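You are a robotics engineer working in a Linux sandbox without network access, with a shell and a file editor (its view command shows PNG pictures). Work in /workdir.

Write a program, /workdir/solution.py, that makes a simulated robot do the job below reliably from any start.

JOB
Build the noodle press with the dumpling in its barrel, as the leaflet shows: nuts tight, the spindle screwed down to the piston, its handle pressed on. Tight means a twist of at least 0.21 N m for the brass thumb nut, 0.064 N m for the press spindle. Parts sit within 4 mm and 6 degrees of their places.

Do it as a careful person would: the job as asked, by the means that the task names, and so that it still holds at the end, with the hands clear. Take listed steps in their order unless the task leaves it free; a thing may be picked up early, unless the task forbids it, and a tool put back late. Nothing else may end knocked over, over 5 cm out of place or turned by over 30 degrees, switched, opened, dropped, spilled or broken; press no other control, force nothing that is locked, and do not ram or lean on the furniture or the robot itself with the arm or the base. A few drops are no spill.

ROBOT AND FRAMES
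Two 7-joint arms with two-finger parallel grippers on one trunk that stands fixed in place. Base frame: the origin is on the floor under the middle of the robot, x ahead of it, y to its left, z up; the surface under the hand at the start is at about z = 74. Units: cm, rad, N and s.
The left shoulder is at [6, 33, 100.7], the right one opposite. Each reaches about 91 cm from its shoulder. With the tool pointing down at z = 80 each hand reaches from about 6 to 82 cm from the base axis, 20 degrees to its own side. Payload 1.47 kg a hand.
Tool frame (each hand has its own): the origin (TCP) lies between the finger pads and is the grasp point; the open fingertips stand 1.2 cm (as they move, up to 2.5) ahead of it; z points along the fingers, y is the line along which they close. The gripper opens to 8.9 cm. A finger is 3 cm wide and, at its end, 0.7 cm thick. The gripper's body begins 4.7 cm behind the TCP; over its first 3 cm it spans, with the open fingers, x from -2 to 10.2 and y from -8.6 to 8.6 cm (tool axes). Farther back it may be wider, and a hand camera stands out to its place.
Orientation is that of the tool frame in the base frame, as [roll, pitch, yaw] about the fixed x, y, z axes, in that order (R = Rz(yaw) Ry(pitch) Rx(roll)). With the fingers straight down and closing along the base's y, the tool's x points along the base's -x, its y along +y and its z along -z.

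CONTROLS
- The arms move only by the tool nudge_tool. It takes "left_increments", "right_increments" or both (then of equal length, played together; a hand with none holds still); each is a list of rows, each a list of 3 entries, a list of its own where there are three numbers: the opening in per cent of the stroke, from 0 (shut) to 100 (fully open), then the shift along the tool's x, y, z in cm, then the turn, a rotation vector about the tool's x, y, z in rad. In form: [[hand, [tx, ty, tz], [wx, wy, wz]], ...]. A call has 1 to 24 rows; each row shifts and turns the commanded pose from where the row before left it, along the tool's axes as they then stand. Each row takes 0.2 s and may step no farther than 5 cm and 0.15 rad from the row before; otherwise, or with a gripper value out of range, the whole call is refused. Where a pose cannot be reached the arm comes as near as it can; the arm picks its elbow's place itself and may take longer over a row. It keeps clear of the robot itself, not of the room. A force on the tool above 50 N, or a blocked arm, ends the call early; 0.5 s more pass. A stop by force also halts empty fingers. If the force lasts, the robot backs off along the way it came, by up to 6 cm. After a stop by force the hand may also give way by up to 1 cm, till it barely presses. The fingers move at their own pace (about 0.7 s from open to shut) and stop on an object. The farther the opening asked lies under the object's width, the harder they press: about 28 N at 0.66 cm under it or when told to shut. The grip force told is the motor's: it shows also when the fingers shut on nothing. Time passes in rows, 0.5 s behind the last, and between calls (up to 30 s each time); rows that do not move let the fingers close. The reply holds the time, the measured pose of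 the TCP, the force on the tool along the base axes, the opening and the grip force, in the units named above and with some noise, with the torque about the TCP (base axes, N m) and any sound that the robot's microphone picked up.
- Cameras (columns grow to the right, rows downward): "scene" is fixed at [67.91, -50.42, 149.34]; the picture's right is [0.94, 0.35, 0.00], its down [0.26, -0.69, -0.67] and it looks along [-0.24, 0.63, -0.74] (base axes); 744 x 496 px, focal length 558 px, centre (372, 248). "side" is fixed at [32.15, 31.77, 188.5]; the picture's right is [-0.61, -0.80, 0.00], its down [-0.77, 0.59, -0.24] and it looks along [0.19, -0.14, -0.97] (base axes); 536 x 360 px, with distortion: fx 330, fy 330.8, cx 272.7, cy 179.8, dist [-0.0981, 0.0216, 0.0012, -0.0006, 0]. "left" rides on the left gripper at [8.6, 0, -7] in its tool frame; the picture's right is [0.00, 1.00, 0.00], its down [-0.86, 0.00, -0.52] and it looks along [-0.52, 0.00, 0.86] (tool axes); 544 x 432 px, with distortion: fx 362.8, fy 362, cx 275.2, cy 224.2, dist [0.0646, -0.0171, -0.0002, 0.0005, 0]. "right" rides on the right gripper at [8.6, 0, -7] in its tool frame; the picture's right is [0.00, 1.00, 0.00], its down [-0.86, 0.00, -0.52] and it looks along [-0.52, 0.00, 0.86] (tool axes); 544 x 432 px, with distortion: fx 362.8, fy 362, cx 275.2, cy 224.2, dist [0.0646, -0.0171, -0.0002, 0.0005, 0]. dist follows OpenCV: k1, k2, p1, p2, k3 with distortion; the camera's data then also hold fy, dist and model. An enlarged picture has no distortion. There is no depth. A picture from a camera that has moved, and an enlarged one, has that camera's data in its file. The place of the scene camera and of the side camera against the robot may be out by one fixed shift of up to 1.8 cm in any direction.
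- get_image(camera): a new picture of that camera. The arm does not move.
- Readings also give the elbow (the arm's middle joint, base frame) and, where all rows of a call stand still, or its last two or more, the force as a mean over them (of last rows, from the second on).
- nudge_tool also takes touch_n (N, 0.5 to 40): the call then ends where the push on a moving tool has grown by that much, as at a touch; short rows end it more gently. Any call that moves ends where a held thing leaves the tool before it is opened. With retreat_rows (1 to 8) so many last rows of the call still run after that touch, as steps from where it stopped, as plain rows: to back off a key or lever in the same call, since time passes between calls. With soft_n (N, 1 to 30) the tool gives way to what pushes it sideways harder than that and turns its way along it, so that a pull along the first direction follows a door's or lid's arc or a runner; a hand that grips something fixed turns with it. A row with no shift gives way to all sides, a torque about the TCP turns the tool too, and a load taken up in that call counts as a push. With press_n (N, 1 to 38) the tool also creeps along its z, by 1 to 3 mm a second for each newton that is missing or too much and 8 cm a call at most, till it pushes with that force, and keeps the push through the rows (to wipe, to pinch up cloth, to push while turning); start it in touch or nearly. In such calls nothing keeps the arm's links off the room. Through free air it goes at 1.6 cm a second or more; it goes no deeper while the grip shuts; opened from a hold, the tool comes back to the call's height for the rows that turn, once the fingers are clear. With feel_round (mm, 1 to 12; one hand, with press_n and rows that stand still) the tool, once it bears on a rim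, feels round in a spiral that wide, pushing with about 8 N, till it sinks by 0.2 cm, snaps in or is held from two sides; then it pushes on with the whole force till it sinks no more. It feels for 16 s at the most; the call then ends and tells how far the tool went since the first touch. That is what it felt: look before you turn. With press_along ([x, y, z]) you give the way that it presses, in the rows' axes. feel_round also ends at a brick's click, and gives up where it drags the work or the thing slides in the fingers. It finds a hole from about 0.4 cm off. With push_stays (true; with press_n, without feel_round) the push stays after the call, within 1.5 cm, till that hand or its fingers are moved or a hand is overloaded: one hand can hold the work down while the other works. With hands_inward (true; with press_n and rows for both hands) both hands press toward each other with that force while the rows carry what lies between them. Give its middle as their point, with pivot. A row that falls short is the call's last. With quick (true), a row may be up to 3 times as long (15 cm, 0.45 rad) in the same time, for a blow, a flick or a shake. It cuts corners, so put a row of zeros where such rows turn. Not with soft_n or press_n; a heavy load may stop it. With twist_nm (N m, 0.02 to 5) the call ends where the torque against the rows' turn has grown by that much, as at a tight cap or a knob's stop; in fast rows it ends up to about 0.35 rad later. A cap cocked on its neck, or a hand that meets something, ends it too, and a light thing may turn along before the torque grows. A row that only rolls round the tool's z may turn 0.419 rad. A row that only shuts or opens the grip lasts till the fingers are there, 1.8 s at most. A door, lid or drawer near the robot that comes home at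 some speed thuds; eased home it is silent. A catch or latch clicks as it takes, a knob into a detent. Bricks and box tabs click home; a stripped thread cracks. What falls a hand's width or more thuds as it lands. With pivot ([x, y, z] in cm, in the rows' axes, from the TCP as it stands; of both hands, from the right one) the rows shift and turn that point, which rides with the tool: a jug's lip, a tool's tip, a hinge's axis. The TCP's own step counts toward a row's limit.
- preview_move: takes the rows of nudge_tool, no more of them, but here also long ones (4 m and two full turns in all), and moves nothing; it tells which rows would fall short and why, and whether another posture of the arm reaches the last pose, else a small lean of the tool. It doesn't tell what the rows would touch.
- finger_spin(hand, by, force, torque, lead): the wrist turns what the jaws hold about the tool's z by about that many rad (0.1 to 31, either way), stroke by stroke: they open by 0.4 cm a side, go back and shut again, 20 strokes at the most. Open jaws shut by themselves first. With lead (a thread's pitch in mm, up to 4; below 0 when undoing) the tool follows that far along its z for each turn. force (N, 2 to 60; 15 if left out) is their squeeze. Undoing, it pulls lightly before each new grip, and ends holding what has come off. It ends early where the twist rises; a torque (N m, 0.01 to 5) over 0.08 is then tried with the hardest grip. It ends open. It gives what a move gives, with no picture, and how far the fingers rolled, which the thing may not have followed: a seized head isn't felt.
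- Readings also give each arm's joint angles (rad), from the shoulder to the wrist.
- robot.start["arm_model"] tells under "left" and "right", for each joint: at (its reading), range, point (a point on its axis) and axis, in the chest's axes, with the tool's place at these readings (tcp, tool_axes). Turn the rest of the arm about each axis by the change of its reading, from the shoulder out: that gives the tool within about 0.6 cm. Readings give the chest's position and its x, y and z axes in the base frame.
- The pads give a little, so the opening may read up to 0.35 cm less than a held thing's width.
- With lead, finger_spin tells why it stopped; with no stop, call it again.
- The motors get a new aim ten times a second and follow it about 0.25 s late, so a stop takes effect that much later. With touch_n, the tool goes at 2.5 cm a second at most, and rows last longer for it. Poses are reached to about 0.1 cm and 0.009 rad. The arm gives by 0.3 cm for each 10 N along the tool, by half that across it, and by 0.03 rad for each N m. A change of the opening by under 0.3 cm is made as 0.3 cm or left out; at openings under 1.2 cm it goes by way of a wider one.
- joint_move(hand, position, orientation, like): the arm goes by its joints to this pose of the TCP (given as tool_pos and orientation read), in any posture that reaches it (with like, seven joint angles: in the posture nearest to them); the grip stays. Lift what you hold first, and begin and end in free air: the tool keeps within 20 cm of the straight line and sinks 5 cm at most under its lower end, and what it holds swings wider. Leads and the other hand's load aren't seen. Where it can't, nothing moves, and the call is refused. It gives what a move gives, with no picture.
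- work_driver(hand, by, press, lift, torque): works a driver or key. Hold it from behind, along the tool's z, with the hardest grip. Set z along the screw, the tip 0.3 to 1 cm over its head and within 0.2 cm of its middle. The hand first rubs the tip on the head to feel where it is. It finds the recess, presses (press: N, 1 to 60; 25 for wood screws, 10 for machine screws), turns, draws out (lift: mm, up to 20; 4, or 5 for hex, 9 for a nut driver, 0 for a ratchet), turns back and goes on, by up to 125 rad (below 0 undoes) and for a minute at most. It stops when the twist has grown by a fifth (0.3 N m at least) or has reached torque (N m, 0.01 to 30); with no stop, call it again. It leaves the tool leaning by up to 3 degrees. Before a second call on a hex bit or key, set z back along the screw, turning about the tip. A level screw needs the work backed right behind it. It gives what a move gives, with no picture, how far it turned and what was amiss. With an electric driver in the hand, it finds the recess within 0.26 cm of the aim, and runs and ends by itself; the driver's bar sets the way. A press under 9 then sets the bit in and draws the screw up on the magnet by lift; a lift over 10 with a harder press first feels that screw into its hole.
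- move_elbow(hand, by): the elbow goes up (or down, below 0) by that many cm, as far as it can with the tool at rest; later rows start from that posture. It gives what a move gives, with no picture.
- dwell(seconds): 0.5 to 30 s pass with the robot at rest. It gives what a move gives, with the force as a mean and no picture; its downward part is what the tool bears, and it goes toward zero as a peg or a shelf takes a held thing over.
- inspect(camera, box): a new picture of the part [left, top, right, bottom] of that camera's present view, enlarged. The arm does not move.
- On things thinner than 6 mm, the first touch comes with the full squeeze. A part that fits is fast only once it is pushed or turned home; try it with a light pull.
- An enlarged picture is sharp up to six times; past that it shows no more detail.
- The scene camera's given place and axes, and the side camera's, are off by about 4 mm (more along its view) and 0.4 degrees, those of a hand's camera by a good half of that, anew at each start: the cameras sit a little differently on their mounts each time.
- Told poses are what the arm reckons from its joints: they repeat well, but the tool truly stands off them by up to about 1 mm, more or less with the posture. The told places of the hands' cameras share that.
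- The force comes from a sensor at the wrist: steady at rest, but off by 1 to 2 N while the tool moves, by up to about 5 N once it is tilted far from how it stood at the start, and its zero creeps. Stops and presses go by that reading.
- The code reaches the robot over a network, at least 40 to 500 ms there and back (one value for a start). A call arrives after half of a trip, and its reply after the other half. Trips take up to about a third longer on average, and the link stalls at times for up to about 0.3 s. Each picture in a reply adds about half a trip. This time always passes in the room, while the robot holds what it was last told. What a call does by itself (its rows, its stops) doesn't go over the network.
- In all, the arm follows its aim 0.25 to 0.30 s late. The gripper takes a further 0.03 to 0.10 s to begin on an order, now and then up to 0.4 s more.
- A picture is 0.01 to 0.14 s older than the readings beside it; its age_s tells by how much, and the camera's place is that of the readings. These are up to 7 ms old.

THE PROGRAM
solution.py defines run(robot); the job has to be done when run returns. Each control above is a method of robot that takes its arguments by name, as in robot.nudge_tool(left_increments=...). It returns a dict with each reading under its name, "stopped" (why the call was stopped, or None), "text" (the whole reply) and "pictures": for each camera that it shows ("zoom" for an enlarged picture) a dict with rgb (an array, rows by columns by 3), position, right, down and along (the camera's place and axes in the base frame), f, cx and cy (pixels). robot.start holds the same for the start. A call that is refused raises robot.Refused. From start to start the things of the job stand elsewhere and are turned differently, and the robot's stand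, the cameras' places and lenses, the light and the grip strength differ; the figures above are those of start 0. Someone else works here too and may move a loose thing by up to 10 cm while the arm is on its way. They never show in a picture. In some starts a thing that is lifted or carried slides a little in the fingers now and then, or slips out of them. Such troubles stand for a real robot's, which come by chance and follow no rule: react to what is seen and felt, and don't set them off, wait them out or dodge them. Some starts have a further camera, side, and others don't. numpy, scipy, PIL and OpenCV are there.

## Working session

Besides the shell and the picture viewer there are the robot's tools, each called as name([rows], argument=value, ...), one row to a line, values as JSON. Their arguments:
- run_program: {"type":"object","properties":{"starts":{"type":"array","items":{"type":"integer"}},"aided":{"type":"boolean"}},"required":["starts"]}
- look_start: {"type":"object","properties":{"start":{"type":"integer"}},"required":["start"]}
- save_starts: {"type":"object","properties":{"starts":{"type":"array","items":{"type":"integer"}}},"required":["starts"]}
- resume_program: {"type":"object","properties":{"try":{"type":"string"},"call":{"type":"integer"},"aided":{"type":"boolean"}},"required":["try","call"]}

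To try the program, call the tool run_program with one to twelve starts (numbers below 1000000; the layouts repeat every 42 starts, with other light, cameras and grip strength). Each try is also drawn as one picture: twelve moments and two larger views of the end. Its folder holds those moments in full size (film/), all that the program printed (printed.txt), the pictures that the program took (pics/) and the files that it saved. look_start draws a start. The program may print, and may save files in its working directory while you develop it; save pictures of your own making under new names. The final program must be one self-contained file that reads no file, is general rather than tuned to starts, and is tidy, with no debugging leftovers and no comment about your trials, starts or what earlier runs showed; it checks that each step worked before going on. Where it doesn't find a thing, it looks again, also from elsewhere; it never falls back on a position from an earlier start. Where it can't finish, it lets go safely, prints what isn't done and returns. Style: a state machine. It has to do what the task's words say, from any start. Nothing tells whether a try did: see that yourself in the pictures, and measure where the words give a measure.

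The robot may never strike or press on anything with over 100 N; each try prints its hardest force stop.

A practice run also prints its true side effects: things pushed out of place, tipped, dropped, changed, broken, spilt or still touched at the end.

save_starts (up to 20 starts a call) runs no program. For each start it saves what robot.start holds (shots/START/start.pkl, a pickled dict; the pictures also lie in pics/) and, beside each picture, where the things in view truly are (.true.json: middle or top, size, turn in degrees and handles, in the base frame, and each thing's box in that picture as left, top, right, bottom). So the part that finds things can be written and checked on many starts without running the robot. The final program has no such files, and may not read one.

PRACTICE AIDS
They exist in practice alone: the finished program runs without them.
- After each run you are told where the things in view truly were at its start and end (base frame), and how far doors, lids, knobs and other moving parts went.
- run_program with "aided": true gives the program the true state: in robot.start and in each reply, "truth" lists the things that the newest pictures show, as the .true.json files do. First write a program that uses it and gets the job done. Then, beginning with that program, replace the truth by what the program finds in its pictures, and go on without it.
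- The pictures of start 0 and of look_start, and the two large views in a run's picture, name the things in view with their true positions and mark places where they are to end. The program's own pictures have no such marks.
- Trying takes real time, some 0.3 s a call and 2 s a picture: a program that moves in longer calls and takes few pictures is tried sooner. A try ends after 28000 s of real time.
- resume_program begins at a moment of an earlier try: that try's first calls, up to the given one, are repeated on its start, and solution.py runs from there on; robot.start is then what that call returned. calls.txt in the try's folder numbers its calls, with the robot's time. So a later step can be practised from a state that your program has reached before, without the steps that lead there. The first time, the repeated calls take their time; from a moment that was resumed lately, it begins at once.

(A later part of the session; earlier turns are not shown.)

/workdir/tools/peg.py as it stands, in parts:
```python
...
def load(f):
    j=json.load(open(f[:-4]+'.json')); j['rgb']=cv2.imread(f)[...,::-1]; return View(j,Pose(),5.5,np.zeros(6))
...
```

```bash
cd /workdir && cp solution.py /tmp/exp_last.py && python3 tools/build.py final && cmp solution.py /tmp/final_066.py; cat src/e_plan.py
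```

```text
1872 lines


# ---------------------------------------------------------------------------- planning

SAFE = 2.2   # the gap that a travelling hand keeps to everything
IN_HOLDERS = ("leg", "spindle")


class Scene:
    """What is known to stand on the table."""

    def __init__(self):
        self.trays = []
        self.loose = []     # parts that are still to be built in
        self.press = []     # the foot, and the parts on it in their order
        self.holders = []

    @property
    def bodies(self):
        return self.loose + self.press + self.holders

    def built(self, kind):
        return [body for body in self.press if body.kind == kind]

    def depth(self, points):
        """How far inside a tray points lie."""
        return np.max([tray.depth(points) for tray in self.trays], 0)

    def floor(self, places):
        """The height at which a part comes to lie that falls on places; not a number on the leaflet."""
        on_leaflet = np.max([tray.pose.local(places)[:, 0] - tray.half[0] for tray in self.trays], 0) > 1.5
        on_foot = norm((places - self.press[0].pose.p)[:, :2], axis=1) < 9
        heights = [TRAY, TABLE + STEPS["dish"].seat, np.nan]
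        return np.select([self.depth(places) > 0, on_foot, on_leaflet], heights, TABLE)

    def sunk(self, body):
        """How far a body seems to reach into the trays or the table."""
        return (np.where(self.depth(body.skin) > 1, TRAY, TABLE) - body.skin[:, 2]).max()

    def is_free(self, body, gap):
        """Whether a body keeps that gap to all else that is known; below zero they may touch."""
        others = self.loose + self.press + ([] if body.kind in STANDS else self.holders)
        return all(norm(a.middle - b.middle) > 1 and a.shape.distance(a.pose.local(b.skin)).min() > gap
                   for other in others if other is not body
                   and norm(other.middle - body.middle) < 25 for a, b in ((body, other), (other, body)))

    def obstacles(self, *but):
        """Points on all but some bodies, on the trays' rims, and on the leaflet that leans behind them."""
        points = [body.skin for body in self.bodies if body not in but]
        for tray in self.trays:
            sheet = grid((15, 0), (15, 40), 2.0, 0).reshape(-1, 3)
            sheet = np.c_[tray.half[0] + 2.5 + 0.45 * sheet[:, 0], sheet[:, 1], TABLE + sheet[:, 0]]
            points += [tray.rim, tray.pose(sheet)]
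        return np.concatenate(points or [np.zeros((1, 3))])

    def guides(self, step):
        """The bodies that the step's next part goes on or in."""
        guides, number = self.built(step.guide), len(self.built(step.kind))
        return guides[number:number + 1] if len(guides) == step.count else guides

    def place(self, step):
        """Where the step's next part is let go."""
        foot, guides = self.press[0].pose, self.guides(step)
        middle, yaw = np.mean([guide.top for guide in guides], 0), foot.yaw
        if step.kind == "leg":
            taken = [round(heading(foot.local(leg.pose.p)) / THIRD) % 3 for leg in self.built("leg")]
            socket = min({0, 1, 2}.difference(taken))
            middle, yaw = foot(CORNERS[socket]), yaw + socket * THIRD
        elif len(guides) == 3:
            yaw += np.mean([wrap(heading(leg.top - middle) - yaw, THIRD) for leg in guides])
        return upright([*middle[:2], foot.p[2] + step.seat], yaw)

    def aims(self, step):
        """The points of the guides that the step's next part meets first."""
        points = np.concatenate([guide.skin for guide in self.guides(step)])
        gaps = SHAPES[step.kind].distance((self.place(step) + step.entry * UP).local(points))
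        return points[gaps < gaps.min() + 0.5] + 0.1 * UP

    def spots(self, part):
        """Free places on the trays where a part can be put down, nearest to the press first."""
        places = np.concatenate([tray.pose(grid((0, 0), tray.half - part.shape.radius - 2, 2.5, TRAY).reshape(-1, 3))
                                 for tray in self.trays])
        for body in self.bodies:
            if body is not part:
                places = places[norm((places - body.middle)[:, :2], axis=1) > body.shape.radius + part.shape.radius + 3]
        return sorted(places, key=lambda place: norm(place - self.press[0].pose.p))


def clearance(points, tool, width):
    """The gap between a hand and the nearest of some points, up to 3 cm."""
    boxes, local = hand_boxes(width), tool.local(points)
    local = local[((local > boxes.min((0, 1)) - 3) & (local < boxes.max((0, 1)) + 3)).all(1)]
    outside = np.maximum(boxes[:, 0, None] - local, local - boxes[:, 1, None])
    return norm(np.maximum(outside, 0), axis=-1).min(initial=3.0)


def lowest(tool, width):
    """The height of a hand's lowest corner."""
    boxes = hand_boxes(width)
    return tool.p[2] + (boxes * tool.R[2]).min(1).sum(1).min()


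def room(arm, points, tool):
    """The gap round a hand and its load at a tool pose, up to 3 cm."""
    gaps = [clearance(points, tool, arm.width), lowest(tool, arm.width) - TRAY]
    if arm.load:
        shape, pose = arm.load.shape, tool @ arm.hold + -STEPS[arm.load.kind].sag * UP
        local = pose.local(points)
        local = local[((local > shape.skin.min(0) - 3) & (local < shape.skin.max(0) + 3)).all(1)]
        gaps += [shape.distance(local).min(initial=3.0), pose(shape.skin)[:, 2].min() - TRAY]
    return min(gaps)


def lookout(arm, tools, aims, scene):
    """The tool pose from which a hand sees the most of some points, the earlier ones preferred."""
    points, others = scene.obstacles(arm.load), [body for body in scene.press if body is not arm.load]
    best = (-math.inf, None)
    for k, (tool, slack) in enumerate(zip(tools, arm.slack(tools))):
        if slack > 0 and room(arm, points, tool) > SAFE:
            load = [Body(arm.load.kind, tool @ arm.hold)] if arm.load else []
            worth = visible(aims, arm.last_view.at(tool), others + load).mean() - 0.2 * k / len(tools)
            best = max(best, (worth, tool), key=first)
    return best[1]


def route(arm, goal, scene):
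    """Poses that take an arm and its load up, across and down to goal, clear of everything."""
    start, gap = arm.pose, functools.partial(room, arm, scene.obstacles(arm.load))

    @functools.cache
    def passable(a, b, margin):
        poses = [a, *arm.between(a, b, 1.8 * margin)]
        if norm((a.p - b.p)[:2]) < 1 and norm(rotvec(a.R.T @ b.R)) < 0.1:
            margin = min(gap(a), gap(b), margin) - 0.4
        return all(gap(pose) >= margin for pose in poses) and (arm.slack(poses[1:]) > -0.15).all()

    rises = (0, 2, 5, 9, 13, 18, 24)
    line = arm.between(start, goal, 1.0)
    middle = line[len(line) // 2]
    inward = polar(1, arm.azimuth(middle.p) + math.pi)
    vias = [[middle + pull * inward + (z - middle.p[2]) * UP] for pull in (0, 10, 20) for z in (96, 102, 107, 113)]
    ways = [[up, *via, over, goal] for up, via, over in itertools.product(
        [start + rise * UP for rise in rises], [[], *vias], [goal + rise * UP for rise in rises])]
    ways.sort(key=lambda way: norm(np.diff([pose.p for pose in [start, *way]], axis=0), axis=1).sum())
    for margin, way in itertools.product((SAFE, SAFE / 2), ways):
        if all(passable(a, b, margin) for a, b in zip([start, *way], way)):
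            return way
    raise NoWay(f"the {arm.hand} hand finds no free way")


@dataclass
class Grasp:
    """A tool pose in a part's frame. Grasps of one family hold the part alike."""
    pose: Pose
    lean: float
    facing: float
    family: tuple
    back: float     # how far along its axis the hand comes in

    def near(self, pose):
        """The tool pose before the hand comes in on a part in that pose."""
        return pose @ self.pose @ Pose(-self.back * UP)


def grasps(step, leans):
    """The ways to hold a step's part."""
    shape, reach = SHAPES[step.kind], fingertip(step.width)
    period = 90 if step.kind == "leg" else round(math.degrees(shape.period)) or 15
    facings = {"plate": range(30, 360, 60), "handle": (90, 270)}.get(step.kind, range(0, 360, 15))
    inset = min(1.5, step.overlap / 2)
    for lean, facing in itertools.product(leans, facings):
        R = tool_axes(rad(facing), rad(lean))
        pads = (step.tips - inset * R[2, 2] + 1.5 * abs(R[2, 0])) * UP
        if step.kind == "plate":
            pads = pads + polar(3.93, rad(facing + (90 if facing % 120 == 90 else -90)))
        elif step.kind == "dish":
            R = tool_axes(rad(facing), roll=-math.copysign(DISH_WALL, lean))
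            pads = polar(4.26, heading(-R[:, 2]), step.tips) - inset * R[:, 2]
        yield Grasp(Pose(pads - (reach - inset) * R[:, 2], R), lean, rad(facing), (lean, facing % period), step.back)


def side_grasps(step, lying, turn):
    """The ways to hold a part that lies in that pose, such that the hand can tip it up by turn degrees."""
    for facing, lean, aside in itertools.product((0, 180), range(-35, 56, 10), (0, 0.6, -0.6, 1.25, -1.25)):
        R = tool_axes(rad(facing), rad(lean))
        pads = lying((step.tips + step.overlap / 2) * UP) + aside * R[:, 0]
        depth = min(step.overlap / 2, (pads[2] - 1.5 * abs(R[2, 0]) - 0.2) / -R[2, 2])
        if depth > 0.2 and -35 <= lean + (-turn if facing else turn) <= 55:
            tool = Pose(pads + (depth - fingertip(step.width)) * R[:, 2], R)
            cost = abs(lean) / 60 + 0.4 * abs(aside) + 2 * max(0.5 - depth, 0)
            yield cost, Grasp(lying.inverse() @ tool, lean, 0.0, (facing, lean), step.back)


def efforts(arm, step, tools, points, above):
    """How hard it is for an arm to come in to tool poses and to rise that far; infinite where it cannot."""
    ways, costs = [[tool, tool @ Pose(-step.back * UP), tool + above * UP] for tool in tools], []
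    for (tool, near, _), slack in zip(ways, arm.slack(sum(ways, [])).reshape(-1, 3).min(1)):
        gap = min(clearance(points, each, step.opening) for each in (tool, near)) if slack > 0 else 0
        cost = (3 * max(0.5 - slack, 0) + 2 * max(1.2 - gap, 0) - 0.2 * gap
                + 0.15 * abs(arm.turn(tool)) + 0.01 * norm(tool.p - arm.shoulder))
        costs.append(cost if gap > 0.15 else math.inf)
    return np.array(costs)


def easiest(arm, step, pose, points, above):
    """For each family, the arm's easiest (cost, grasp) on a part in a pose, also when that far above it."""
    options, best = list(grasps(step, step.leans)), {}
    for grasp, cost in zip(options, efforts(arm, step, [pose @ grasp.pose for grasp in options], points, above)):
        cost += abs(grasp.lean) / 30
        if cost < best.get(grasp.family, (math.inf,))[0]:
            best[grasp.family] = (cost, grasp)
    return best


@dataclass(eq=False)
class Plan:
    """An arm takes a part with one grasp, so that it has the other where it lets go."""
    arm: Arm
    take: Grasp
    put: Grasp
    spot: Pose = None   # where the part is put down; None: it goes on the press

    def tool(self, place):
        """The tool pose that brings the held part to a place."""
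        return place @ upright(yaw=self.put.facing - self.take.facing) @ self.arm.hold.inverse()


def bad_luck(failed, arm, family):
    """The cost of trying again what has failed."""
    return 0.4 * sum(plan.arm is arm and plan.take.family == family for plan in failed)


def plan_for(arms, step, part, scene, failed):
    """The easiest way to get a part to the press, by way of a free spot if no arm reaches both."""
    def pairs(takes, puts):
        return [(takes[arm][family][0] + puts[arm][family][0] + bad_luck(failed, arm, family),
                 arm, takes[arm][family][1], puts[arm][family][1])
                for arm in takes for family in takes[arm].keys() & puts[arm].keys()]

    def options(pose, above):
        return {arm: easiest(arm, step, pose, points, above) for arm in arms}

    points, place = scene.obstacles(part, *scene.built("barrel")), scene.place(step)
    over = max(body.top[2] for body in scene.press) + SAFE - place.p[2] if step.kind != "leg" else 6
    takes, puts = options(part.pose, 6 + step.sag), options(place, over + step.sag)
    if direct := pairs(takes, puts):
        return Plan(*min(direct, key=first)[1:])
    for spot in scene.spots(part)[:40:2] if step.kind not in IN_HOLDERS else ():
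        spot = upright(spot, part.pose.yaw)
        there = options(spot, 6)
        if pairs(there, puts) and (relays := pairs(takes, there)):
            return Plan(*min(relays, key=first)[1:], spot)
    raise Trouble(f"no hand can bring the {step.kind} to the press")


def plan_righting(arms, step, part, scene, failed):
    """The easiest way to put a toppled part down so that it falls upright, else to lay it handier.

    One that is upside down is first laid on its side.
    """
    tilt, places, around = part.pose.tilt, scene.spots(part), np.arange(12) * math.pi / 6
    lying, (tip, spins) = part.shape.resting(tilt), (90, around) if tilt > 2.8 else (70, [0.0])
    part.pose = Pose(part.pose.p, rot(heading(part.pose.R[:, 2]) * UP) @ lying.R)
    stands = [upright(place, yaw) for place in places[::len(places) // 16 + 1] for yaw in around]
    here, there = scene.obstacles(), scene.obstacles(part)
    handy = min(side_grasps(step, lying, tip), key=first)[1]
    for turn in (tip, 0) if stands else ():
        spots, options = [stand @ part.shape.resting(tilt - rad(turn)) for stand in stands], []
        for arm, (cost, put) in itertools.product(arms, side_grasps(step, lying, turn)):
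            takes = [replace(put, pose=upright(yaw=spin) @ put.pose, facing=spin) for spin in spins]
            taking = efforts(arm, step, [part.pose @ take.pose for take in takes], here, 6)
            cost += max(TRAY - lowest(spots[0] @ put.pose, step.width), 0) + bad_luck(failed, arm, put.family)
            options.append((cost + taking.min(), arm, takes[taking.argmin()], put))
        for _, arm, take, put in sorted((each for each in options if each[0] < math.inf), key=first)[:8]:
            putting = sum(efforts(arm, step, [spot @ grasp.pose for spot in spots], there, 6)
                          for grasp in ([put] if turn else [put, handy]))
            if putting.min() < math.inf:
                return Plan(arm, take, put, spots[putting.argmin()])
    raise Trouble(f"no hand can stand the {step.kind} up again")


def plan_strokes(arms, step, pose, points):
    """The arm that turns a threaded part the farthest in a stroke, and its grasps from start to end."""
    for lean in (0, 5, 10, 15, 20):
        runs = []
        for arm in arms:
            options = sorted(grasps(step, [lean]), key=lambda grasp: -arm.turn(pose @ grasp.pose))
            tools = [pose @ grasp.pose for grasp in options]
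            slacks = np.minimum(arm.slack(tools), arm.slack([grasp.near(pose) for grasp in options]))
            usable = [slack > 0 and clearance(points, tool, step.opening) > 0.5 for slack, tool in zip(slacks, tools)]
            runs += [(arm, [grasp for _, grasp in run])
                     for good, run in itertools.groupby(zip(usable, options), first) if good]
        arm, run = max(runs, key=lambda each: len(each[1]), default=(None, []))
        if len(run) > 5:
            return arm, run
    raise Trouble(f"no hand can turn the {step.kind}")
```

```bash
cd /workdir && sed -n 1,100p src/a_geometry.py; cat tools/plan42.py; python3 - <<'EOF'
import pickle,numpy as np
s=pickle.load(open('shots/0/start.pkl','rb')); m=s['arm_model']['right']
print(np.round(m['range'],2).tolist()); print(np.round(m['point'],1).tolist(), m['tcp'])
EOF
```

```text
"""Builds the noodle press from the parts on the two trays, in the leaflet's order.

Parts are found by fitting their drawn shapes to the edges in the hand cameras' pictures.
Lengths are in cm, angles in rad, forces in N and twists in N m.
"""
import contextlib
import copy
import enum
import functools
import itertools
import math
import operator
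import re
from dataclasses import dataclass, replace

import cv2
import numpy as np
from scipy.spatial.transform import Rotation

# ---------------------------------------------------------------------------- geometry

UP = np.array([0.0, 0.0, 1.0])
THIRD = 2 * math.pi / 3
rad = math.radians
norm = np.linalg.norm
first = operator.itemgetter(0)


def rot(vector):
    return Rotation.from_rotvec(vector).as_matrix()


def rotvec(matrix):
    return Rotation.from_matrix(matrix).as_rotvec()


def wrap(angle, period=2 * math.pi):
    return (angle + period / 2) % period - period / 2


def polar(radius, angle, z=0.0):
    return np.array([radius * math.cos(angle), radius * math.sin(angle), z])


def heading(vector):
    return math.atan2(vector[1], vector[0])


class Pose:
    """A place p and a turn R; `a @ b` chains two poses and `a(points)` maps points."""

    def __init__(self, p=(0, 0, 0), R=None):
        self.p = np.array(p, float)
        self.R = np.eye(3) if R is None else R

    def __matmul__(self, other):
        return Pose(self.p + self.R @ other.p, self.R @ other.R)

    def __call__(self, points):
        return np.asarray(points) @ self.R.T + self.p

    def __add__(self, shift):
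        return Pose(self.p + shift, self.R)

    def local(self, points):
        return (np.asarray(points) - self.p) @ self.R

    def inverse(self):
        return Pose(-self.R.T @ self.p, self.R.T)

    @property
    def yaw(self):
        return math.atan2(self.R[1, 0] - self.R[0, 1], self.R[0, 0] + self.R[1, 1])

    @property
    def tilt(self):
        return math.acos(min(1.0, max(-1.0, self.R[2, 2])))


def upright(p=(0, 0, 0), yaw=0.0):
    return Pose(p, rot(yaw * UP))


def tool_axes(facing, lean=0.0, roll=0.0):
    """Fingers down, the camera on the side `facing`, then leant that way and rolled sideways."""
    return rot(facing * UP) @ rot([roll, 0, 0]) @ rot([0, -lean, 0]) @ np.diag([1.0, -1, -1])


class Prism:
    """A convex polygon, grown by a radius that changes with height: (z, radius) pairs."""

    def __init__(self, profile, corners=((0, 0),), pose=None, hole=False):
        self.z, self.r = np.array(profile, float).T
        self.corners = np.array(corners, float)[:, :2]
        self.pose = pose or Pose()
        self.hole = hole

    def distance(self, points):
        """Roughly the distance of points from the surface, below zero inside."""
        points = self.pose.local(points)
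import sys; sys.path.insert(0,'/workdir/tools')
from vis import *
class FakeRobot:
    class Refused(Exception): pass
    def __init__(s,n): s.start=pickle.load(open(f'/workdir/shots/{n}/start.pkl','rb'))
def setup(n):
    B=world(n); link=Link(FakeRobot(n)); link.reply=dict(link.reply); arms=[Arm(link,h) for h in('left','right')]
    sc=Scene(); sc.press=[b for b in B if b.kind=='foot']; sc.loose=[b for b in B if b.kind!='foot']
    f=sc.press[0].pose; f.R=rot(wrap(f.yaw,THIRD)*UP)
    legs=sorted([b for b in B if b.kind=='leg'],key=lambda b:b.pose.p[1]); ty=wrap(heading(legs[2].pose.p-legs[0].pose.p)-math.pi/2)
    for dy in (-31.4,32.5):
        P=upright([*(f.p[:2]),0],ty)@Pose([-1.4,dy,0]); sc.trays.append(Tray(P(np.array([[-16.9,-19.5,0],[16.9,-19.5,0],[16.9,19.5,0],[-16.9,19.5,0]]))[:,:2]))
    sc.holders=[Body('holder',upright([*b.pose.p[:2],TRAY])) for b in B if b.kind in('leg','spindle','sleeve')]
    return link,arms,sc
def put(arm,pose,w=None):
    r=arm.link.reply; r[arm.hand+'_tool_pos']=pose.p; r[arm.hand+'_orientation']=Rotation.from_matrix(pose.R).as_euler('xyz')
    if w is not None: r[arm.hand+'_width']=w
    if arm.load: arm.load.pose=pose@arm.hold
def go(arm,goal,sc):
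    t=time.time(); a=arm.pose; way=route(arm,goal,sc); put(arm,goal)
    return f"{sum(norm(p.p-q.p) for p,q in zip([a]+way,way)):.0f}cm/{time.time()-t:.1f}s"
if __name__=='__main__':
  for n in map(int,sys.argv[1:]):
    link,arms,sc=setup(n); print('== start',n,sc.press[0].pose.p,{k:sum(b.kind==k for b in sc.loose) for k in STEPS if sum(b.kind==k for b in sc.loose)!=STEPS[k].count})
    for a in arms: put(a,a.parking)
    for step in LEAFLET:
      for k in range(step.count):
        try:
          part=min([b for b in sc.loose if b.kind==step.kind],key=lambda b:norm(b.pose.p-sc.press[0].pose.p))
          while 1:
            t=time.time(); pl=plan_for(arms,step,part,sc,[]); t=time.time()-t; a=pl.arm; place=pl.spot or sc.place(step)
            o=arms[a is arms[0]]; r0=go(o,o.parking,sc)
            put(a,a.pose,step.opening); r1=go(a,pl.take.near(part.pose)+4*UP,sc); put(a,part.pose@pl.take.pose,step.width); a.take(part)
            pts=sc.obstacles(part); g1=clearance(pts,a.pose,step.opening); s1=a.slack([a.pose])[0]; f1=math.degrees(a.turn(a.pose)); lo=lowest(a.pose,step.width)-TRAY
            put(a,a.pose+3.5*UP); r2=go(a,pl.tool(place)+((0 if pl.spot else step.entry)+3.5+step.sag)*UP,sc); put(a,pl.tool(place))
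            print(f"{step.kind:9s}{a.hand:6s}lean {pl.take.lean:3d} turn {f1:5.0f} {math.degrees(a.turn(a.pose)):5.0f} gap {g1:.1f} {clearance(pts,a.pose,step.opening):.1f} slack {s1:.2f} {a.slack([a.pose])[0]:.2f} low {lo:.2f} plan {t:.1f}s {r0} {r1} {r2}", 'RELAY %s'%place.p.round() if pl.spot else '')
            a.load=None; put(a,pl.put.near(place),step.opening)
            if not pl.spot: break
          if step.thread:
            a,run=plan_strokes(arms,step,part.pose,sc.obstacles(part)); print('   strokes',a.hand,run[0].lean,len(run))
            part.pose=part.pose+(step.thread.home-step.seat)*UP
        except Trouble as e:
          print('!!!',step.kind,e); 
          for a in arms: a.load=None; put(a,a.parking)
          part.pose=sc.place(step)
        if step.kind=='dumpling': part.pose=part.pose+-4.6*UP
        sc.loose.remove(part); sc.press.append(part)
[[-3.05, 3.05], [-2.02, 2.06], [-3.05, 3.05], [-0.05, 3.16], [-3.05, 3.05], [-1.66, 3.11], [-3.05, 3.05]]
[[6.0, -33.0, 0.0], [6.0, -33.0, 0.0], [3.7, -47.6, 25.3], [7.9, -45.2, 27.1], [36.1, -24.6, 31.2], [36.1, -24.6, 31.2], [41.9, -19.7, 21.5]] [41.88, -19.68, 6.51]
```

```bash
cd /workdir; ls; wc -l src/*.py; cat src/b_parts.py
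```

```text
dev
pics
runs
shots
solution.py
src
start0
tools
v
  204 src/a_geometry.py
  143 src/b_parts.py
  431 src/c_vision.py
  176 src/d_arm.py
  296 src/e_plan.py
  621 src/f_job.py
 1871 total


# ------------------------------------------------------------------------------- parts

TABLE = 74.0        # height of the table's top
TRAY = 74.4         # height of the trays' floors
RIM = 75.4          # height of the trays' rims
LEG_CIRCLE = 7.2    # from the press's axis to its legs
DISH_WALL = 0.64    # how far from its axis the fingers lie on the dish's wall
CORNERS = [polar(LEG_CIRCLE, k * THIRD) for k in range(3)]


def tube(radius, z0, z1, **rest):
    return Prism([(z0, radius), (z1, radius)], **rest)


def square(side):
    return [polar(side / math.sqrt(2), (k + 0.5) * math.pi / 2) for k in range(4)]


SHAPES = {
    "foot": Shape(
        Prism([(0, 9.8), (1.0, 9.8), (1.4, 9.3)]), tube(4.8, 1.4, 1.7), tube(4.42, 1.6, 1.7, hole=True),
        *[tube(1.4, 1.4, 3.2, corners=[c]) for c in CORNERS],
        *[tube(0, 0.5, 3.2, corners=square(1.02), pose=upright(c, heading(c)), hole=True) for c in CORNERS],
        period=THIRD),
    "dish": Shape(Prism([(0, 4.2), (1.7, 5.2)]), Prism([(0.25, 4.0), (1.7, 5.05)], hole=True)),
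    "leg": Shape(
        tube(0, 0, 1.7, corners=square(1.0)), tube(0.83, 1.7, 7.68), Prism([(7.68, 0.39), (19.9, 0.39)])),
    "plate": Shape(
        tube(1.6, 0, 0.8, corners=CORNERS), tube(3.07, 0, 0.8, hole=True),
        *[tube(0.44, 0, 0.8, corners=[c], hole=True) for c in CORNERS], period=THIRD),
    "cup": Shape(tube(3.01, 0, 2.38), tube(3.49, 0.8, 1.0), tube(2.74, 0.42, 2.38, hole=True)),
    "barrel": Shape(tube(2.68, 0, 6.18), tube(2.39, 0, 6.18, hole=True)),
    "dumpling": Shape(
        Prism([(0, 1.3), (0.1, 1.7), (0.4, 2.0), (0.8, 2.1), (2.6, 2.1), (3.0, 2.0), (3.3, 1.7), (3.4, 1.3)]),
        smooth=True),
    "piston": Shape(tube(2.3, 0, 1.2), tube(0.79, 1.2, 5.15)),
    "sleeve": Shape(tube(0.79, 0, 9.48), tube(0.44, 0, 9.48, hole=True)),
    "yoke": Shape(
        *[tube(1.25, 0, 0.8, corners=[(0, 0, 0), c]) for c in CORNERS], tube(1.68, 0, 1.95),
        tube(0.7, 0, 1.95, hole=True), *[tube(0.44, 0, 0.8, corners=[c], hole=True) for c in CORNERS],
        period=THIRD),
    "nut": Shape(tube(0.75, 0, 0.42), tube(1.35, 0.42, 1.38), tube(0.44, 0, 1.38, hole=True)),
    "spindle": Shape(tube(0.65, 0, 6.05), tube(1.46, 6.05, 7.25), tube(0.49, 7.25, 8.5)),
    "handle": Shape(
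        tube(1.08, 0, 2.47),
        *[tube(radius, start, end, pose=Pose(1.75 * UP, rot([side * math.pi / 2, 0, 0])))
          for side in (-1, 1) for radius, start, end in ((0.37, 0.5, 3.1), (0.78, 3.0, 7.5))],
        period=math.pi),
    "holder": Shape(tube(1.3, 0, 2.0)),
    "pin": Shape(tube(0.4, 0, 2.0)),
}
STANDS = {"leg": "holder", "spindle": "holder", "sleeve": "pin"}    # what keeps the slim parts upright on the tray


@dataclass(eq=False)
class Body:
    """A part and where it is believed to be."""
    kind: str
    pose: Pose

    @property
    def shape(self):
        return SHAPES[self.kind]

    @property
    def middle(self):
        return self.pose(self.shape.middle)

    @property
    def top(self):
        return self.pose(self.shape.height * UP)

    @property
    def skin(self):
        return self.pose(self.shape.skin)

    @property
    def is_toppled(self):
        return self.pose.tilt > 0.8


@dataclass
class Thread:
    home: float     # height of the part's underside above the table when it is tight
    pitch: float
    tight: float    # the least twist that it has to take


@dataclass
class Step:
    """One picture of the leaflet."""
    kind: str
    guide: str              # the part that it goes on or in
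    seat: float             # height of its underside above the table where it is let go
    entry: float            # how far it slides along its guide on the way there
    width: float            # between the pads
    opening: float          # of the fingers as they come and go
    tips: float             # height of the lowest fingertip above its underside
    leans: tuple = (0,)     # of the hand that holds it, in degrees
    pushes: tuple = (8, 8)  # the forces that seat it, tried in turn; none: it is left to slide in
    squeeze: float = 0.0    # the opening asked as the fingers close
    count: int = 1
    thread: Thread = None
    probes: tuple = ()      # flat spots beside its place, on which its lower end can be felt
    falls: tuple = ()       # the tilts, in degrees, at which it may lie after a fall

    @property
    def overlap(self):
        """How far the fingers reach down the part, and so how far it can slide in them."""
        return SHAPES[self.kind].height - self.tips

    @property
    def back(self):
        """How far along its axis the hand comes in on the part."""
        return self.overlap + 2.5

    @property
    def sag(self):
        """The extra room that is kept under a slim part, which may have slid unseen."""
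        return 2.0 if self.kind in STANDS else 0.0


LEAFLET = [
    Step("dish", "foot", 1.4, 0.6, 0.5, 1.6, 1.06, (1, -1), pushes=(4, 4)),
    Step("leg", "foot", 1.5, 1.7, 0.8, 5.5, 13.7, (0, 15, 30, 40), pushes=(4, 4, 14), count=3,
         probes=((0, 3, -0.1), (0, -3, -0.1))),
    Step("plate", "leg", 9.2, 12.2, 2.54, 3.5, 0.15),
    Step("cup", "plate", 9.2, 0.8, 6.04, 7.8, 1.15, (0, 15, -15), falls=(109, 180)),
    Step("barrel", "cup", 9.6, 2.0, 5.35, 7.3, 3.2, (0, 15, -15, 30)),
    Step("dumpling", "barrel", 14.2, 1.6, 4.2, 5.8, 1.8, (0, 15, -15, 30), pushes=(), squeeze=3.72,
         falls=(90,)),
    Step("piston", "barrel", 13.0, 2.8, 1.6, 3.5, 3.1, (0, 15, -15, 25), pushes=(3, 3), falls=(111,)),
    Step("sleeve", "leg", 10.0, 11.4, 1.58, 3.5, 5.3, (0, 15, 30, 40), count=3),
    Step("yoke", "leg", 19.5, 1.9, 3.38, 5.0, 0.95, (0, 8, -8)),
    Step("nut", "leg", 21.04, 0.4, 2.77, 4.4, 0.3, (0, 10, -10, 20), pushes=(4, 4), count=3,
         thread=Thread(20.3, 0.125, 0.21), falls=(90, 180)),
    Step("spindle", "yoke", 20.35, 1.15, 2.89, 4.6, 4.1, (0, 15, 30, 40), pushes=(4, 4),
         thread=Thread(18.2, 0.35, 0.064), probes=[polar(3.2, k * THIRD, -0.05) for k in range(3)]),
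    Step("handle", "spindle", 25.5, 1.2, 2.2, 4.0, 0.9, (0, 10, -10, 20, -20), pushes=(19, 19)),
]
STEPS = {step.kind: step for step in LEAFLET}
```

```bash
cd /workdir; cat src/e_plan.py
```

```text
# ---------------------------------------------------------------------------- planning

SAFE = 2.2   # the gap that a travelling hand keeps to everything
IN_HOLDERS = ("leg", "spindle")


class Scene:
    """What is known to stand on the table."""

    def __init__(self):
        self.trays = []
        self.loose = []     # parts that are still to be built in
        self.press = []     # the foot, and the parts on it in their order
        self.holders = []

    @property
    def bodies(self):
        return self.loose + self.press + self.holders

    def built(self, kind):
        return [body for body in self.press if body.kind == kind]

    def depth(self, points):
        """How far inside a tray points lie."""
        return np.max([tray.depth(points) for tray in self.trays], 0)

    def floor(self, places):
        """The height at which a part comes to lie that falls on places; not a number on the leaflet."""
        on_leaflet = np.max([tray.pose.local(places)[:, 0] - tray.half[0] for tray in self.trays], 0) > 1.5
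        on_foot = norm((places - self.press[0].pose.p)[:, :2], axis=1) < 9
        heights = [TRAY, TABLE + STEPS["dish"].seat, np.nan]
        return np.select([self.depth(places) > 0, on_foot, on_leaflet], heights, TABLE)

    def sunk(self, body):
        """How far a body seems to reach into the trays or the table."""
        return (np.where(self.depth(body.skin) > 1, TRAY, TABLE) - body.skin[:, 2]).max()

    def is_free(self, body, gap):
        """Whether a body keeps that gap to all else that is known; below zero they may touch."""
        others = self.loose + self.press + ([] if body.kind in STANDS else self.holders)
        return all(norm(a.middle - b.middle) > 1 and a.shape.distance(a.pose.local(b.skin)).min() > gap
                   for other in others if other is not body
                   and norm(other.middle - body.middle) < 25 for a, b in ((body, other), (other, body)))

    def obstacles(self, *but):
        """Points on all but some bodies, on the trays' rims, and on the leaflet that leans behind them."""
        points = [body.skin for body in self.bodies if body not in but]
        for tray in self.trays:
            sheet = grid((15, 0), (15, 40), 2.0, 0).reshape(-1, 3)
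            sheet = np.c_[tray.half[0] + 2.5 + 0.45 * sheet[:, 0], sheet[:, 1], TABLE + sheet[:, 0]]
            points += [tray.rim, tray.pose(sheet)]
        return np.concatenate(points or [np.zeros((1, 3))])

    def guides(self, step):
        """The bodies that the step's next part goes on or in."""
        guides, number = self.built(step.guide), len(self.built(step.kind))
        return guides[number:number + 1] if len(guides) == step.count else guides

    def place(self, step):
        """Where the step's next part is let go."""
        foot, guides = self.press[0].pose, self.guides(step)
        middle, yaw = np.mean([guide.top for guide in guides], 0), foot.yaw
        if step.kind == "leg":
            taken = [round(heading(foot.local(leg.pose.p)) / THIRD) % 3 for leg in self.built("leg")]
            socket = min({0, 1, 2}.difference(taken))
            middle, yaw = foot(CORNERS[socket]), yaw + socket * THIRD
        elif len(guides) == 3:
            yaw += np.mean([wrap(heading(leg.top - middle) - yaw, THIRD) for leg in guides])
        return upright([*middle[:2], foot.p[2] + step.seat], yaw)

    def aims(self, step):
        """The points of the guides that the step's next part meets first."""
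        points = np.concatenate([guide.skin for guide in self.guides(step)])
        gaps = SHAPES[step.kind].distance((self.place(step) + step.entry * UP).local(points))
        return points[gaps < gaps.min() + 0.5] + 0.1 * UP

    def spots(self, part):
        """Free places on the trays where a part can be put down, nearest to the press first."""
        places = np.concatenate([tray.pose(grid((0, 0), tray.half - part.shape.radius - 2, 2.5, TRAY).reshape(-1, 3))
                                 for tray in self.trays])
        for body in self.bodies:
            if body is not part:
                places = places[norm((places - body.middle)[:, :2], axis=1) > body.shape.radius + part.shape.radius + 3]
        return sorted(places, key=lambda place: norm(place - self.press[0].pose.p))


def clearance(points, tool, width):
    """The gap between a hand and the nearest of some points, up to 3 cm."""
    boxes, local = hand_boxes(width), tool.local(points)
    local = local[((local > boxes.min((0, 1)) - 3) & (local < boxes.max((0, 1)) + 3)).all(1)]
    outside = np.maximum(boxes[:, 0, None] - local, local - boxes[:, 1, None])
    return norm(np.maximum(outside, 0), axis=-1).min(initial=3.0)


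def lowest(tool, width):
    """The height of a hand's lowest corner."""
    boxes = hand_boxes(width)
    return tool.p[2] + (boxes * tool.R[2]).min(1).sum(1).min()


def room(arm, points, tool):
    """The gap round a hand and its load at a tool pose, up to 3 cm."""
    gaps = [clearance(points, tool, arm.width), lowest(tool, arm.width) - TRAY]
    if arm.load:
        shape, pose = arm.load.shape, tool @ arm.hold + -STEPS[arm.load.kind].sag * UP
        local = pose.local(points)
        local = local[((local > shape.skin.min(0) - 3) & (local < shape.skin.max(0) + 3)).all(1)]
        gaps += [shape.distance(local).min(initial=3.0), pose(shape.skin)[:, 2].min() - TRAY]
    return min(gaps)


def lookout(arm, tools, aims, scene):
    """The tool pose from which a hand sees the most of some points, the earlier ones preferred."""
    points, others = scene.obstacles(arm.load), [body for body in scene.press if body is not arm.load]
    best = (-math.inf, None)
    for k, (tool, slack) in enumerate(zip(tools, arm.slack(tools))):
        if slack > 0 and room(arm, points, tool) > SAFE:
            load = [Body(arm.load.kind, tool @ arm.hold)] if arm.load else []
            worth = visible(aims, arm.last_view.at(tool), others + load).mean() - 0.2 * k / len(tools)
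            best = max(best, (worth, tool), key=first)
    return best[1]


def route(arm, goal, scene):
    """Poses that take an arm and its load up, across and down to goal, clear of everything."""
    start, gap = arm.pose, functools.partial(room, arm, scene.obstacles(arm.load))

    @functools.cache
    def passable(a, b, margin):
        poses = [a, *arm.between(a, b, 1.8 * margin)]
        if norm((a.p - b.p)[:2]) < 1 and norm(rotvec(a.R.T @ b.R)) < 0.1:
            margin = min(gap(a), gap(b), margin) - 0.4
        return all(gap(pose) >= margin for pose in poses) and (arm.slack(poses[1:]) > -0.15).all()

    rises = (0, 2, 5, 9, 13, 18, 24)
    line = arm.between(start, goal, 1.0)
    middle = line[len(line) // 2]
    inward = polar(1, arm.azimuth(middle.p) + math.pi)
    vias = [[middle + pull * inward + (z - middle.p[2]) * UP] for pull in (0, 10, 20) for z in (96, 102, 107, 113)]
    ways = [[up, *via, over, goal] for up, via, over in itertools.product(
        [start + rise * UP for rise in rises], [[], *vias], [goal + rise * UP for rise in rises])]
    ways.sort(key=lambda way: norm(np.diff([pose.p for pose in [start, *way]], axis=0), axis=1).sum())
    for margin, way in itertools.product((SAFE, SAFE / 2), ways):
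        if all(passable(a, b, margin) for a, b in zip([start, *way], way)):
            return way
    raise NoWay(f"the {arm.hand} hand finds no free way")


@dataclass
class Grasp:
    """A tool pose in a part's frame. Grasps of one family hold the part alike."""
    pose: Pose
    lean: float
    facing: float
    family: tuple
    back: float     # how far along its axis the hand comes in

    def near(self, pose):
        """The tool pose before the hand comes in on a part in that pose."""
        return pose @ self.pose @ Pose(-self.back * UP)


def grasps(step, leans):
    """The ways to hold a step's part."""
    shape, reach = SHAPES[step.kind], fingertip(step.width)
    period = 90 if step.kind == "leg" else round(math.degrees(shape.period)) or 15
    facings = {"plate": range(30, 360, 60), "handle": (90, 270)}.get(step.kind, range(0, 360, 15))
    inset = min(1.5, step.overlap / 2)
    for lean, facing in itertools.product(leans, facings):
        R = tool_axes(rad(facing), rad(lean))
        pads = (step.tips - inset * R[2, 2] + 1.5 * abs(R[2, 0])) * UP
        if step.kind == "plate":
            pads = pads + polar(3.93, rad(facing + (90 if facing % 120 == 90 else -90)))
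        elif step.kind == "dish":
            R = tool_axes(rad(facing), roll=-math.copysign(DISH_WALL, lean))
            pads = polar(4.26, heading(-R[:, 2]), step.tips) - inset * R[:, 2]
        yield Grasp(Pose(pads - (reach - inset) * R[:, 2], R), lean, rad(facing), (lean, facing % period), step.back)


def side_grasps(step, lying, turn):
    """The ways to hold a part that lies in that pose, such that the hand can tip it up by turn degrees."""
    for facing, lean, aside in itertools.product((0, 180), range(-35, 56, 10), (0, 0.6, -0.6, 1.25, -1.25)):
        R = tool_axes(rad(facing), rad(lean))
        pads = lying((step.tips + step.overlap / 2) * UP) + aside * R[:, 0]
        depth = min(step.overlap / 2, (pads[2] - 1.5 * abs(R[2, 0]) - 0.2) / -R[2, 2])
        if depth > 0.2 and -35 <= lean + (-turn if facing else turn) <= 55:
            tool = Pose(pads + (depth - fingertip(step.width)) * R[:, 2], R)
            cost = abs(lean) / 60 + 0.4 * abs(aside) + 2 * max(0.5 - depth, 0)
            yield cost, Grasp(lying.inverse() @ tool, lean, 0.0, (facing, lean), step.back)


def efforts(arm, step, tools, points, above):
    """How hard it is for an arm to come in to tool poses and to rise that far; infinite where it cannot."""
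    ways, costs = [[tool, tool @ Pose(-step.back * UP), tool + above * UP] for tool in tools], []
    for (tool, near, _), slack in zip(ways, arm.slack(sum(ways, [])).reshape(-1, 3).min(1)):
        gap = min(clearance(points, each, step.opening) for each in (tool, near)) if slack > 0 else 0
        cost = (3 * max(0.5 - slack, 0) + 2 * max(1.2 - gap, 0) - 0.2 * gap
                + 0.15 * abs(arm.turn(tool)) + 0.01 * norm(tool.p - arm.shoulder))
        costs.append(cost if gap > 0.15 else math.inf)
    return np.array(costs)


def easiest(arm, step, pose, points, above):
    """For each family, the arm's easiest (cost, grasp) on a part in a pose, also when that far above it."""
    options, best = list(grasps(step, step.leans)), {}
    for grasp, cost in zip(options, efforts(arm, step, [pose @ grasp.pose for grasp in options], points, above)):
        cost += abs(grasp.lean) / 30
        if cost < best.get(grasp.family, (math.inf,))[0]:
            best[grasp.family] = (cost, grasp)
    return best


@dataclass(eq=False)
class Plan:
    """An arm takes a part with one grasp, so that it has the other where it lets go."""
    arm: Arm
    take: Grasp
    put: Grasp
    spot: Pose = None   # where the part is put down; None: it goes on the press

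    def tool(self, place):
        """The tool pose that brings the held part to a place."""
        return place @ upright(yaw=self.put.facing - self.take.facing) @ self.arm.hold.inverse()


def bad_luck(failed, arm, family):
    """The cost of trying again what has failed."""
    return 0.4 * sum(plan.arm is arm and plan.take.family == family for plan in failed)


def plan_for(arms, step, part, scene, failed):
    """The easiest way to get a part to the press, by way of a free spot if no arm reaches both."""
    def pairs(takes, puts):
        return [(takes[arm][family][0] + puts[arm][family][0] + bad_luck(failed, arm, family),
                 arm, takes[arm][family][1], puts[arm][family][1])
                for arm in takes for family in takes[arm].keys() & puts[arm].keys()]

    def options(pose, above):
        return {arm: easiest(arm, step, pose, points, above) for arm in arms}

    points, place = scene.obstacles(part, *scene.built("barrel")), scene.place(step)
    over = max(body.top[2] for body in scene.press) + SAFE - place.p[2] if step.kind != "leg" else 6
    takes, puts = options(part.pose, 6 + step.sag), options(place, over + step.sag)
    if direct := pairs(takes, puts):
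        return Plan(*min(direct, key=first)[1:])
    for spot in scene.spots(part)[:40:2] if step.kind not in IN_HOLDERS else ():
        spot = upright(spot, part.pose.yaw)
        there = options(spot, 6)
        if pairs(there, puts) and (relays := pairs(takes, there)):
            return Plan(*min(relays, key=first)[1:], spot)
    raise Trouble(f"no hand can bring the {step.kind} to the press")


def plan_righting(arms, step, part, scene, failed):
    """The easiest way to put a toppled part down so that it falls upright, else to lay it handier.

    One that is upside down is first laid on its side.
    """
    tilt, places, around = part.pose.tilt, scene.spots(part), np.arange(12) * math.pi / 6
    lying, (tip, spins) = part.shape.resting(tilt), (90, around) if tilt > 2.8 else (70, [0.0])
    part.pose = Pose(part.pose.p, rot(heading(part.pose.R[:, 2]) * UP) @ lying.R)
    stands = [upright(place, yaw) for place in places[::len(places) // 16 + 1] for yaw in around]
    here, there = scene.obstacles(), scene.obstacles(part)
    handy = min(side_grasps(step, lying, tip), key=first)[1]
    for turn in (tip, 0) if stands else ():
        spots, options = [stand @ part.shape.resting(tilt - rad(turn)) for stand in stands], []
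        for arm, (cost, put) in itertools.product(arms, side_grasps(step, lying, turn)):
            takes = [replace(put, pose=upright(yaw=spin) @ put.pose, facing=spin) for spin in spins]
            taking = efforts(arm, step, [part.pose @ take.pose for take in takes], here, 6)
            cost += max(TRAY - lowest(spots[0] @ put.pose, step.width), 0) + bad_luck(failed, arm, put.family)
            options.append((cost + taking.min(), arm, takes[taking.argmin()], put))
        for _, arm, take, put in sorted((each for each in options if each[0] < math.inf), key=first)[:8]:
            putting = sum(efforts(arm, step, [spot @ grasp.pose for spot in spots], there, 6)
                          for grasp in ([put] if turn else [put, handy]))
            if putting.min() < math.inf:
                return Plan(arm, take, put, spots[putting.argmin()])
    raise Trouble(f"no hand can stand the {step.kind} up again")


def plan_strokes(arms, step, pose, points):
    """The arm that turns a threaded part the farthest in a stroke, and its grasps from start to end."""
    for lean in (0, 5, 10, 15, 20):
        runs = []
        for arm in arms:
            options = sorted(grasps(step, [lean]), key=lambda grasp: -arm.turn(pose @ grasp.pose))
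            tools = [pose @ grasp.pose for grasp in options]
            slacks = np.minimum(arm.slack(tools), arm.slack([grasp.near(pose) for grasp in options]))
            usable = [slack > 0 and clearance(points, tool, step.opening) > 0.5 for slack, tool in zip(slacks, tools)]
            runs += [(arm, [grasp for _, grasp in run])
                     for good, run in itertools.groupby(zip(usable, options), first) if good]
        arm, run = max(runs, key=lambda each: len(each[1]), default=(None, []))
        if len(run) > 5:
            return arm, run
    raise Trouble(f"no hand can turn the {step.kind}")
```

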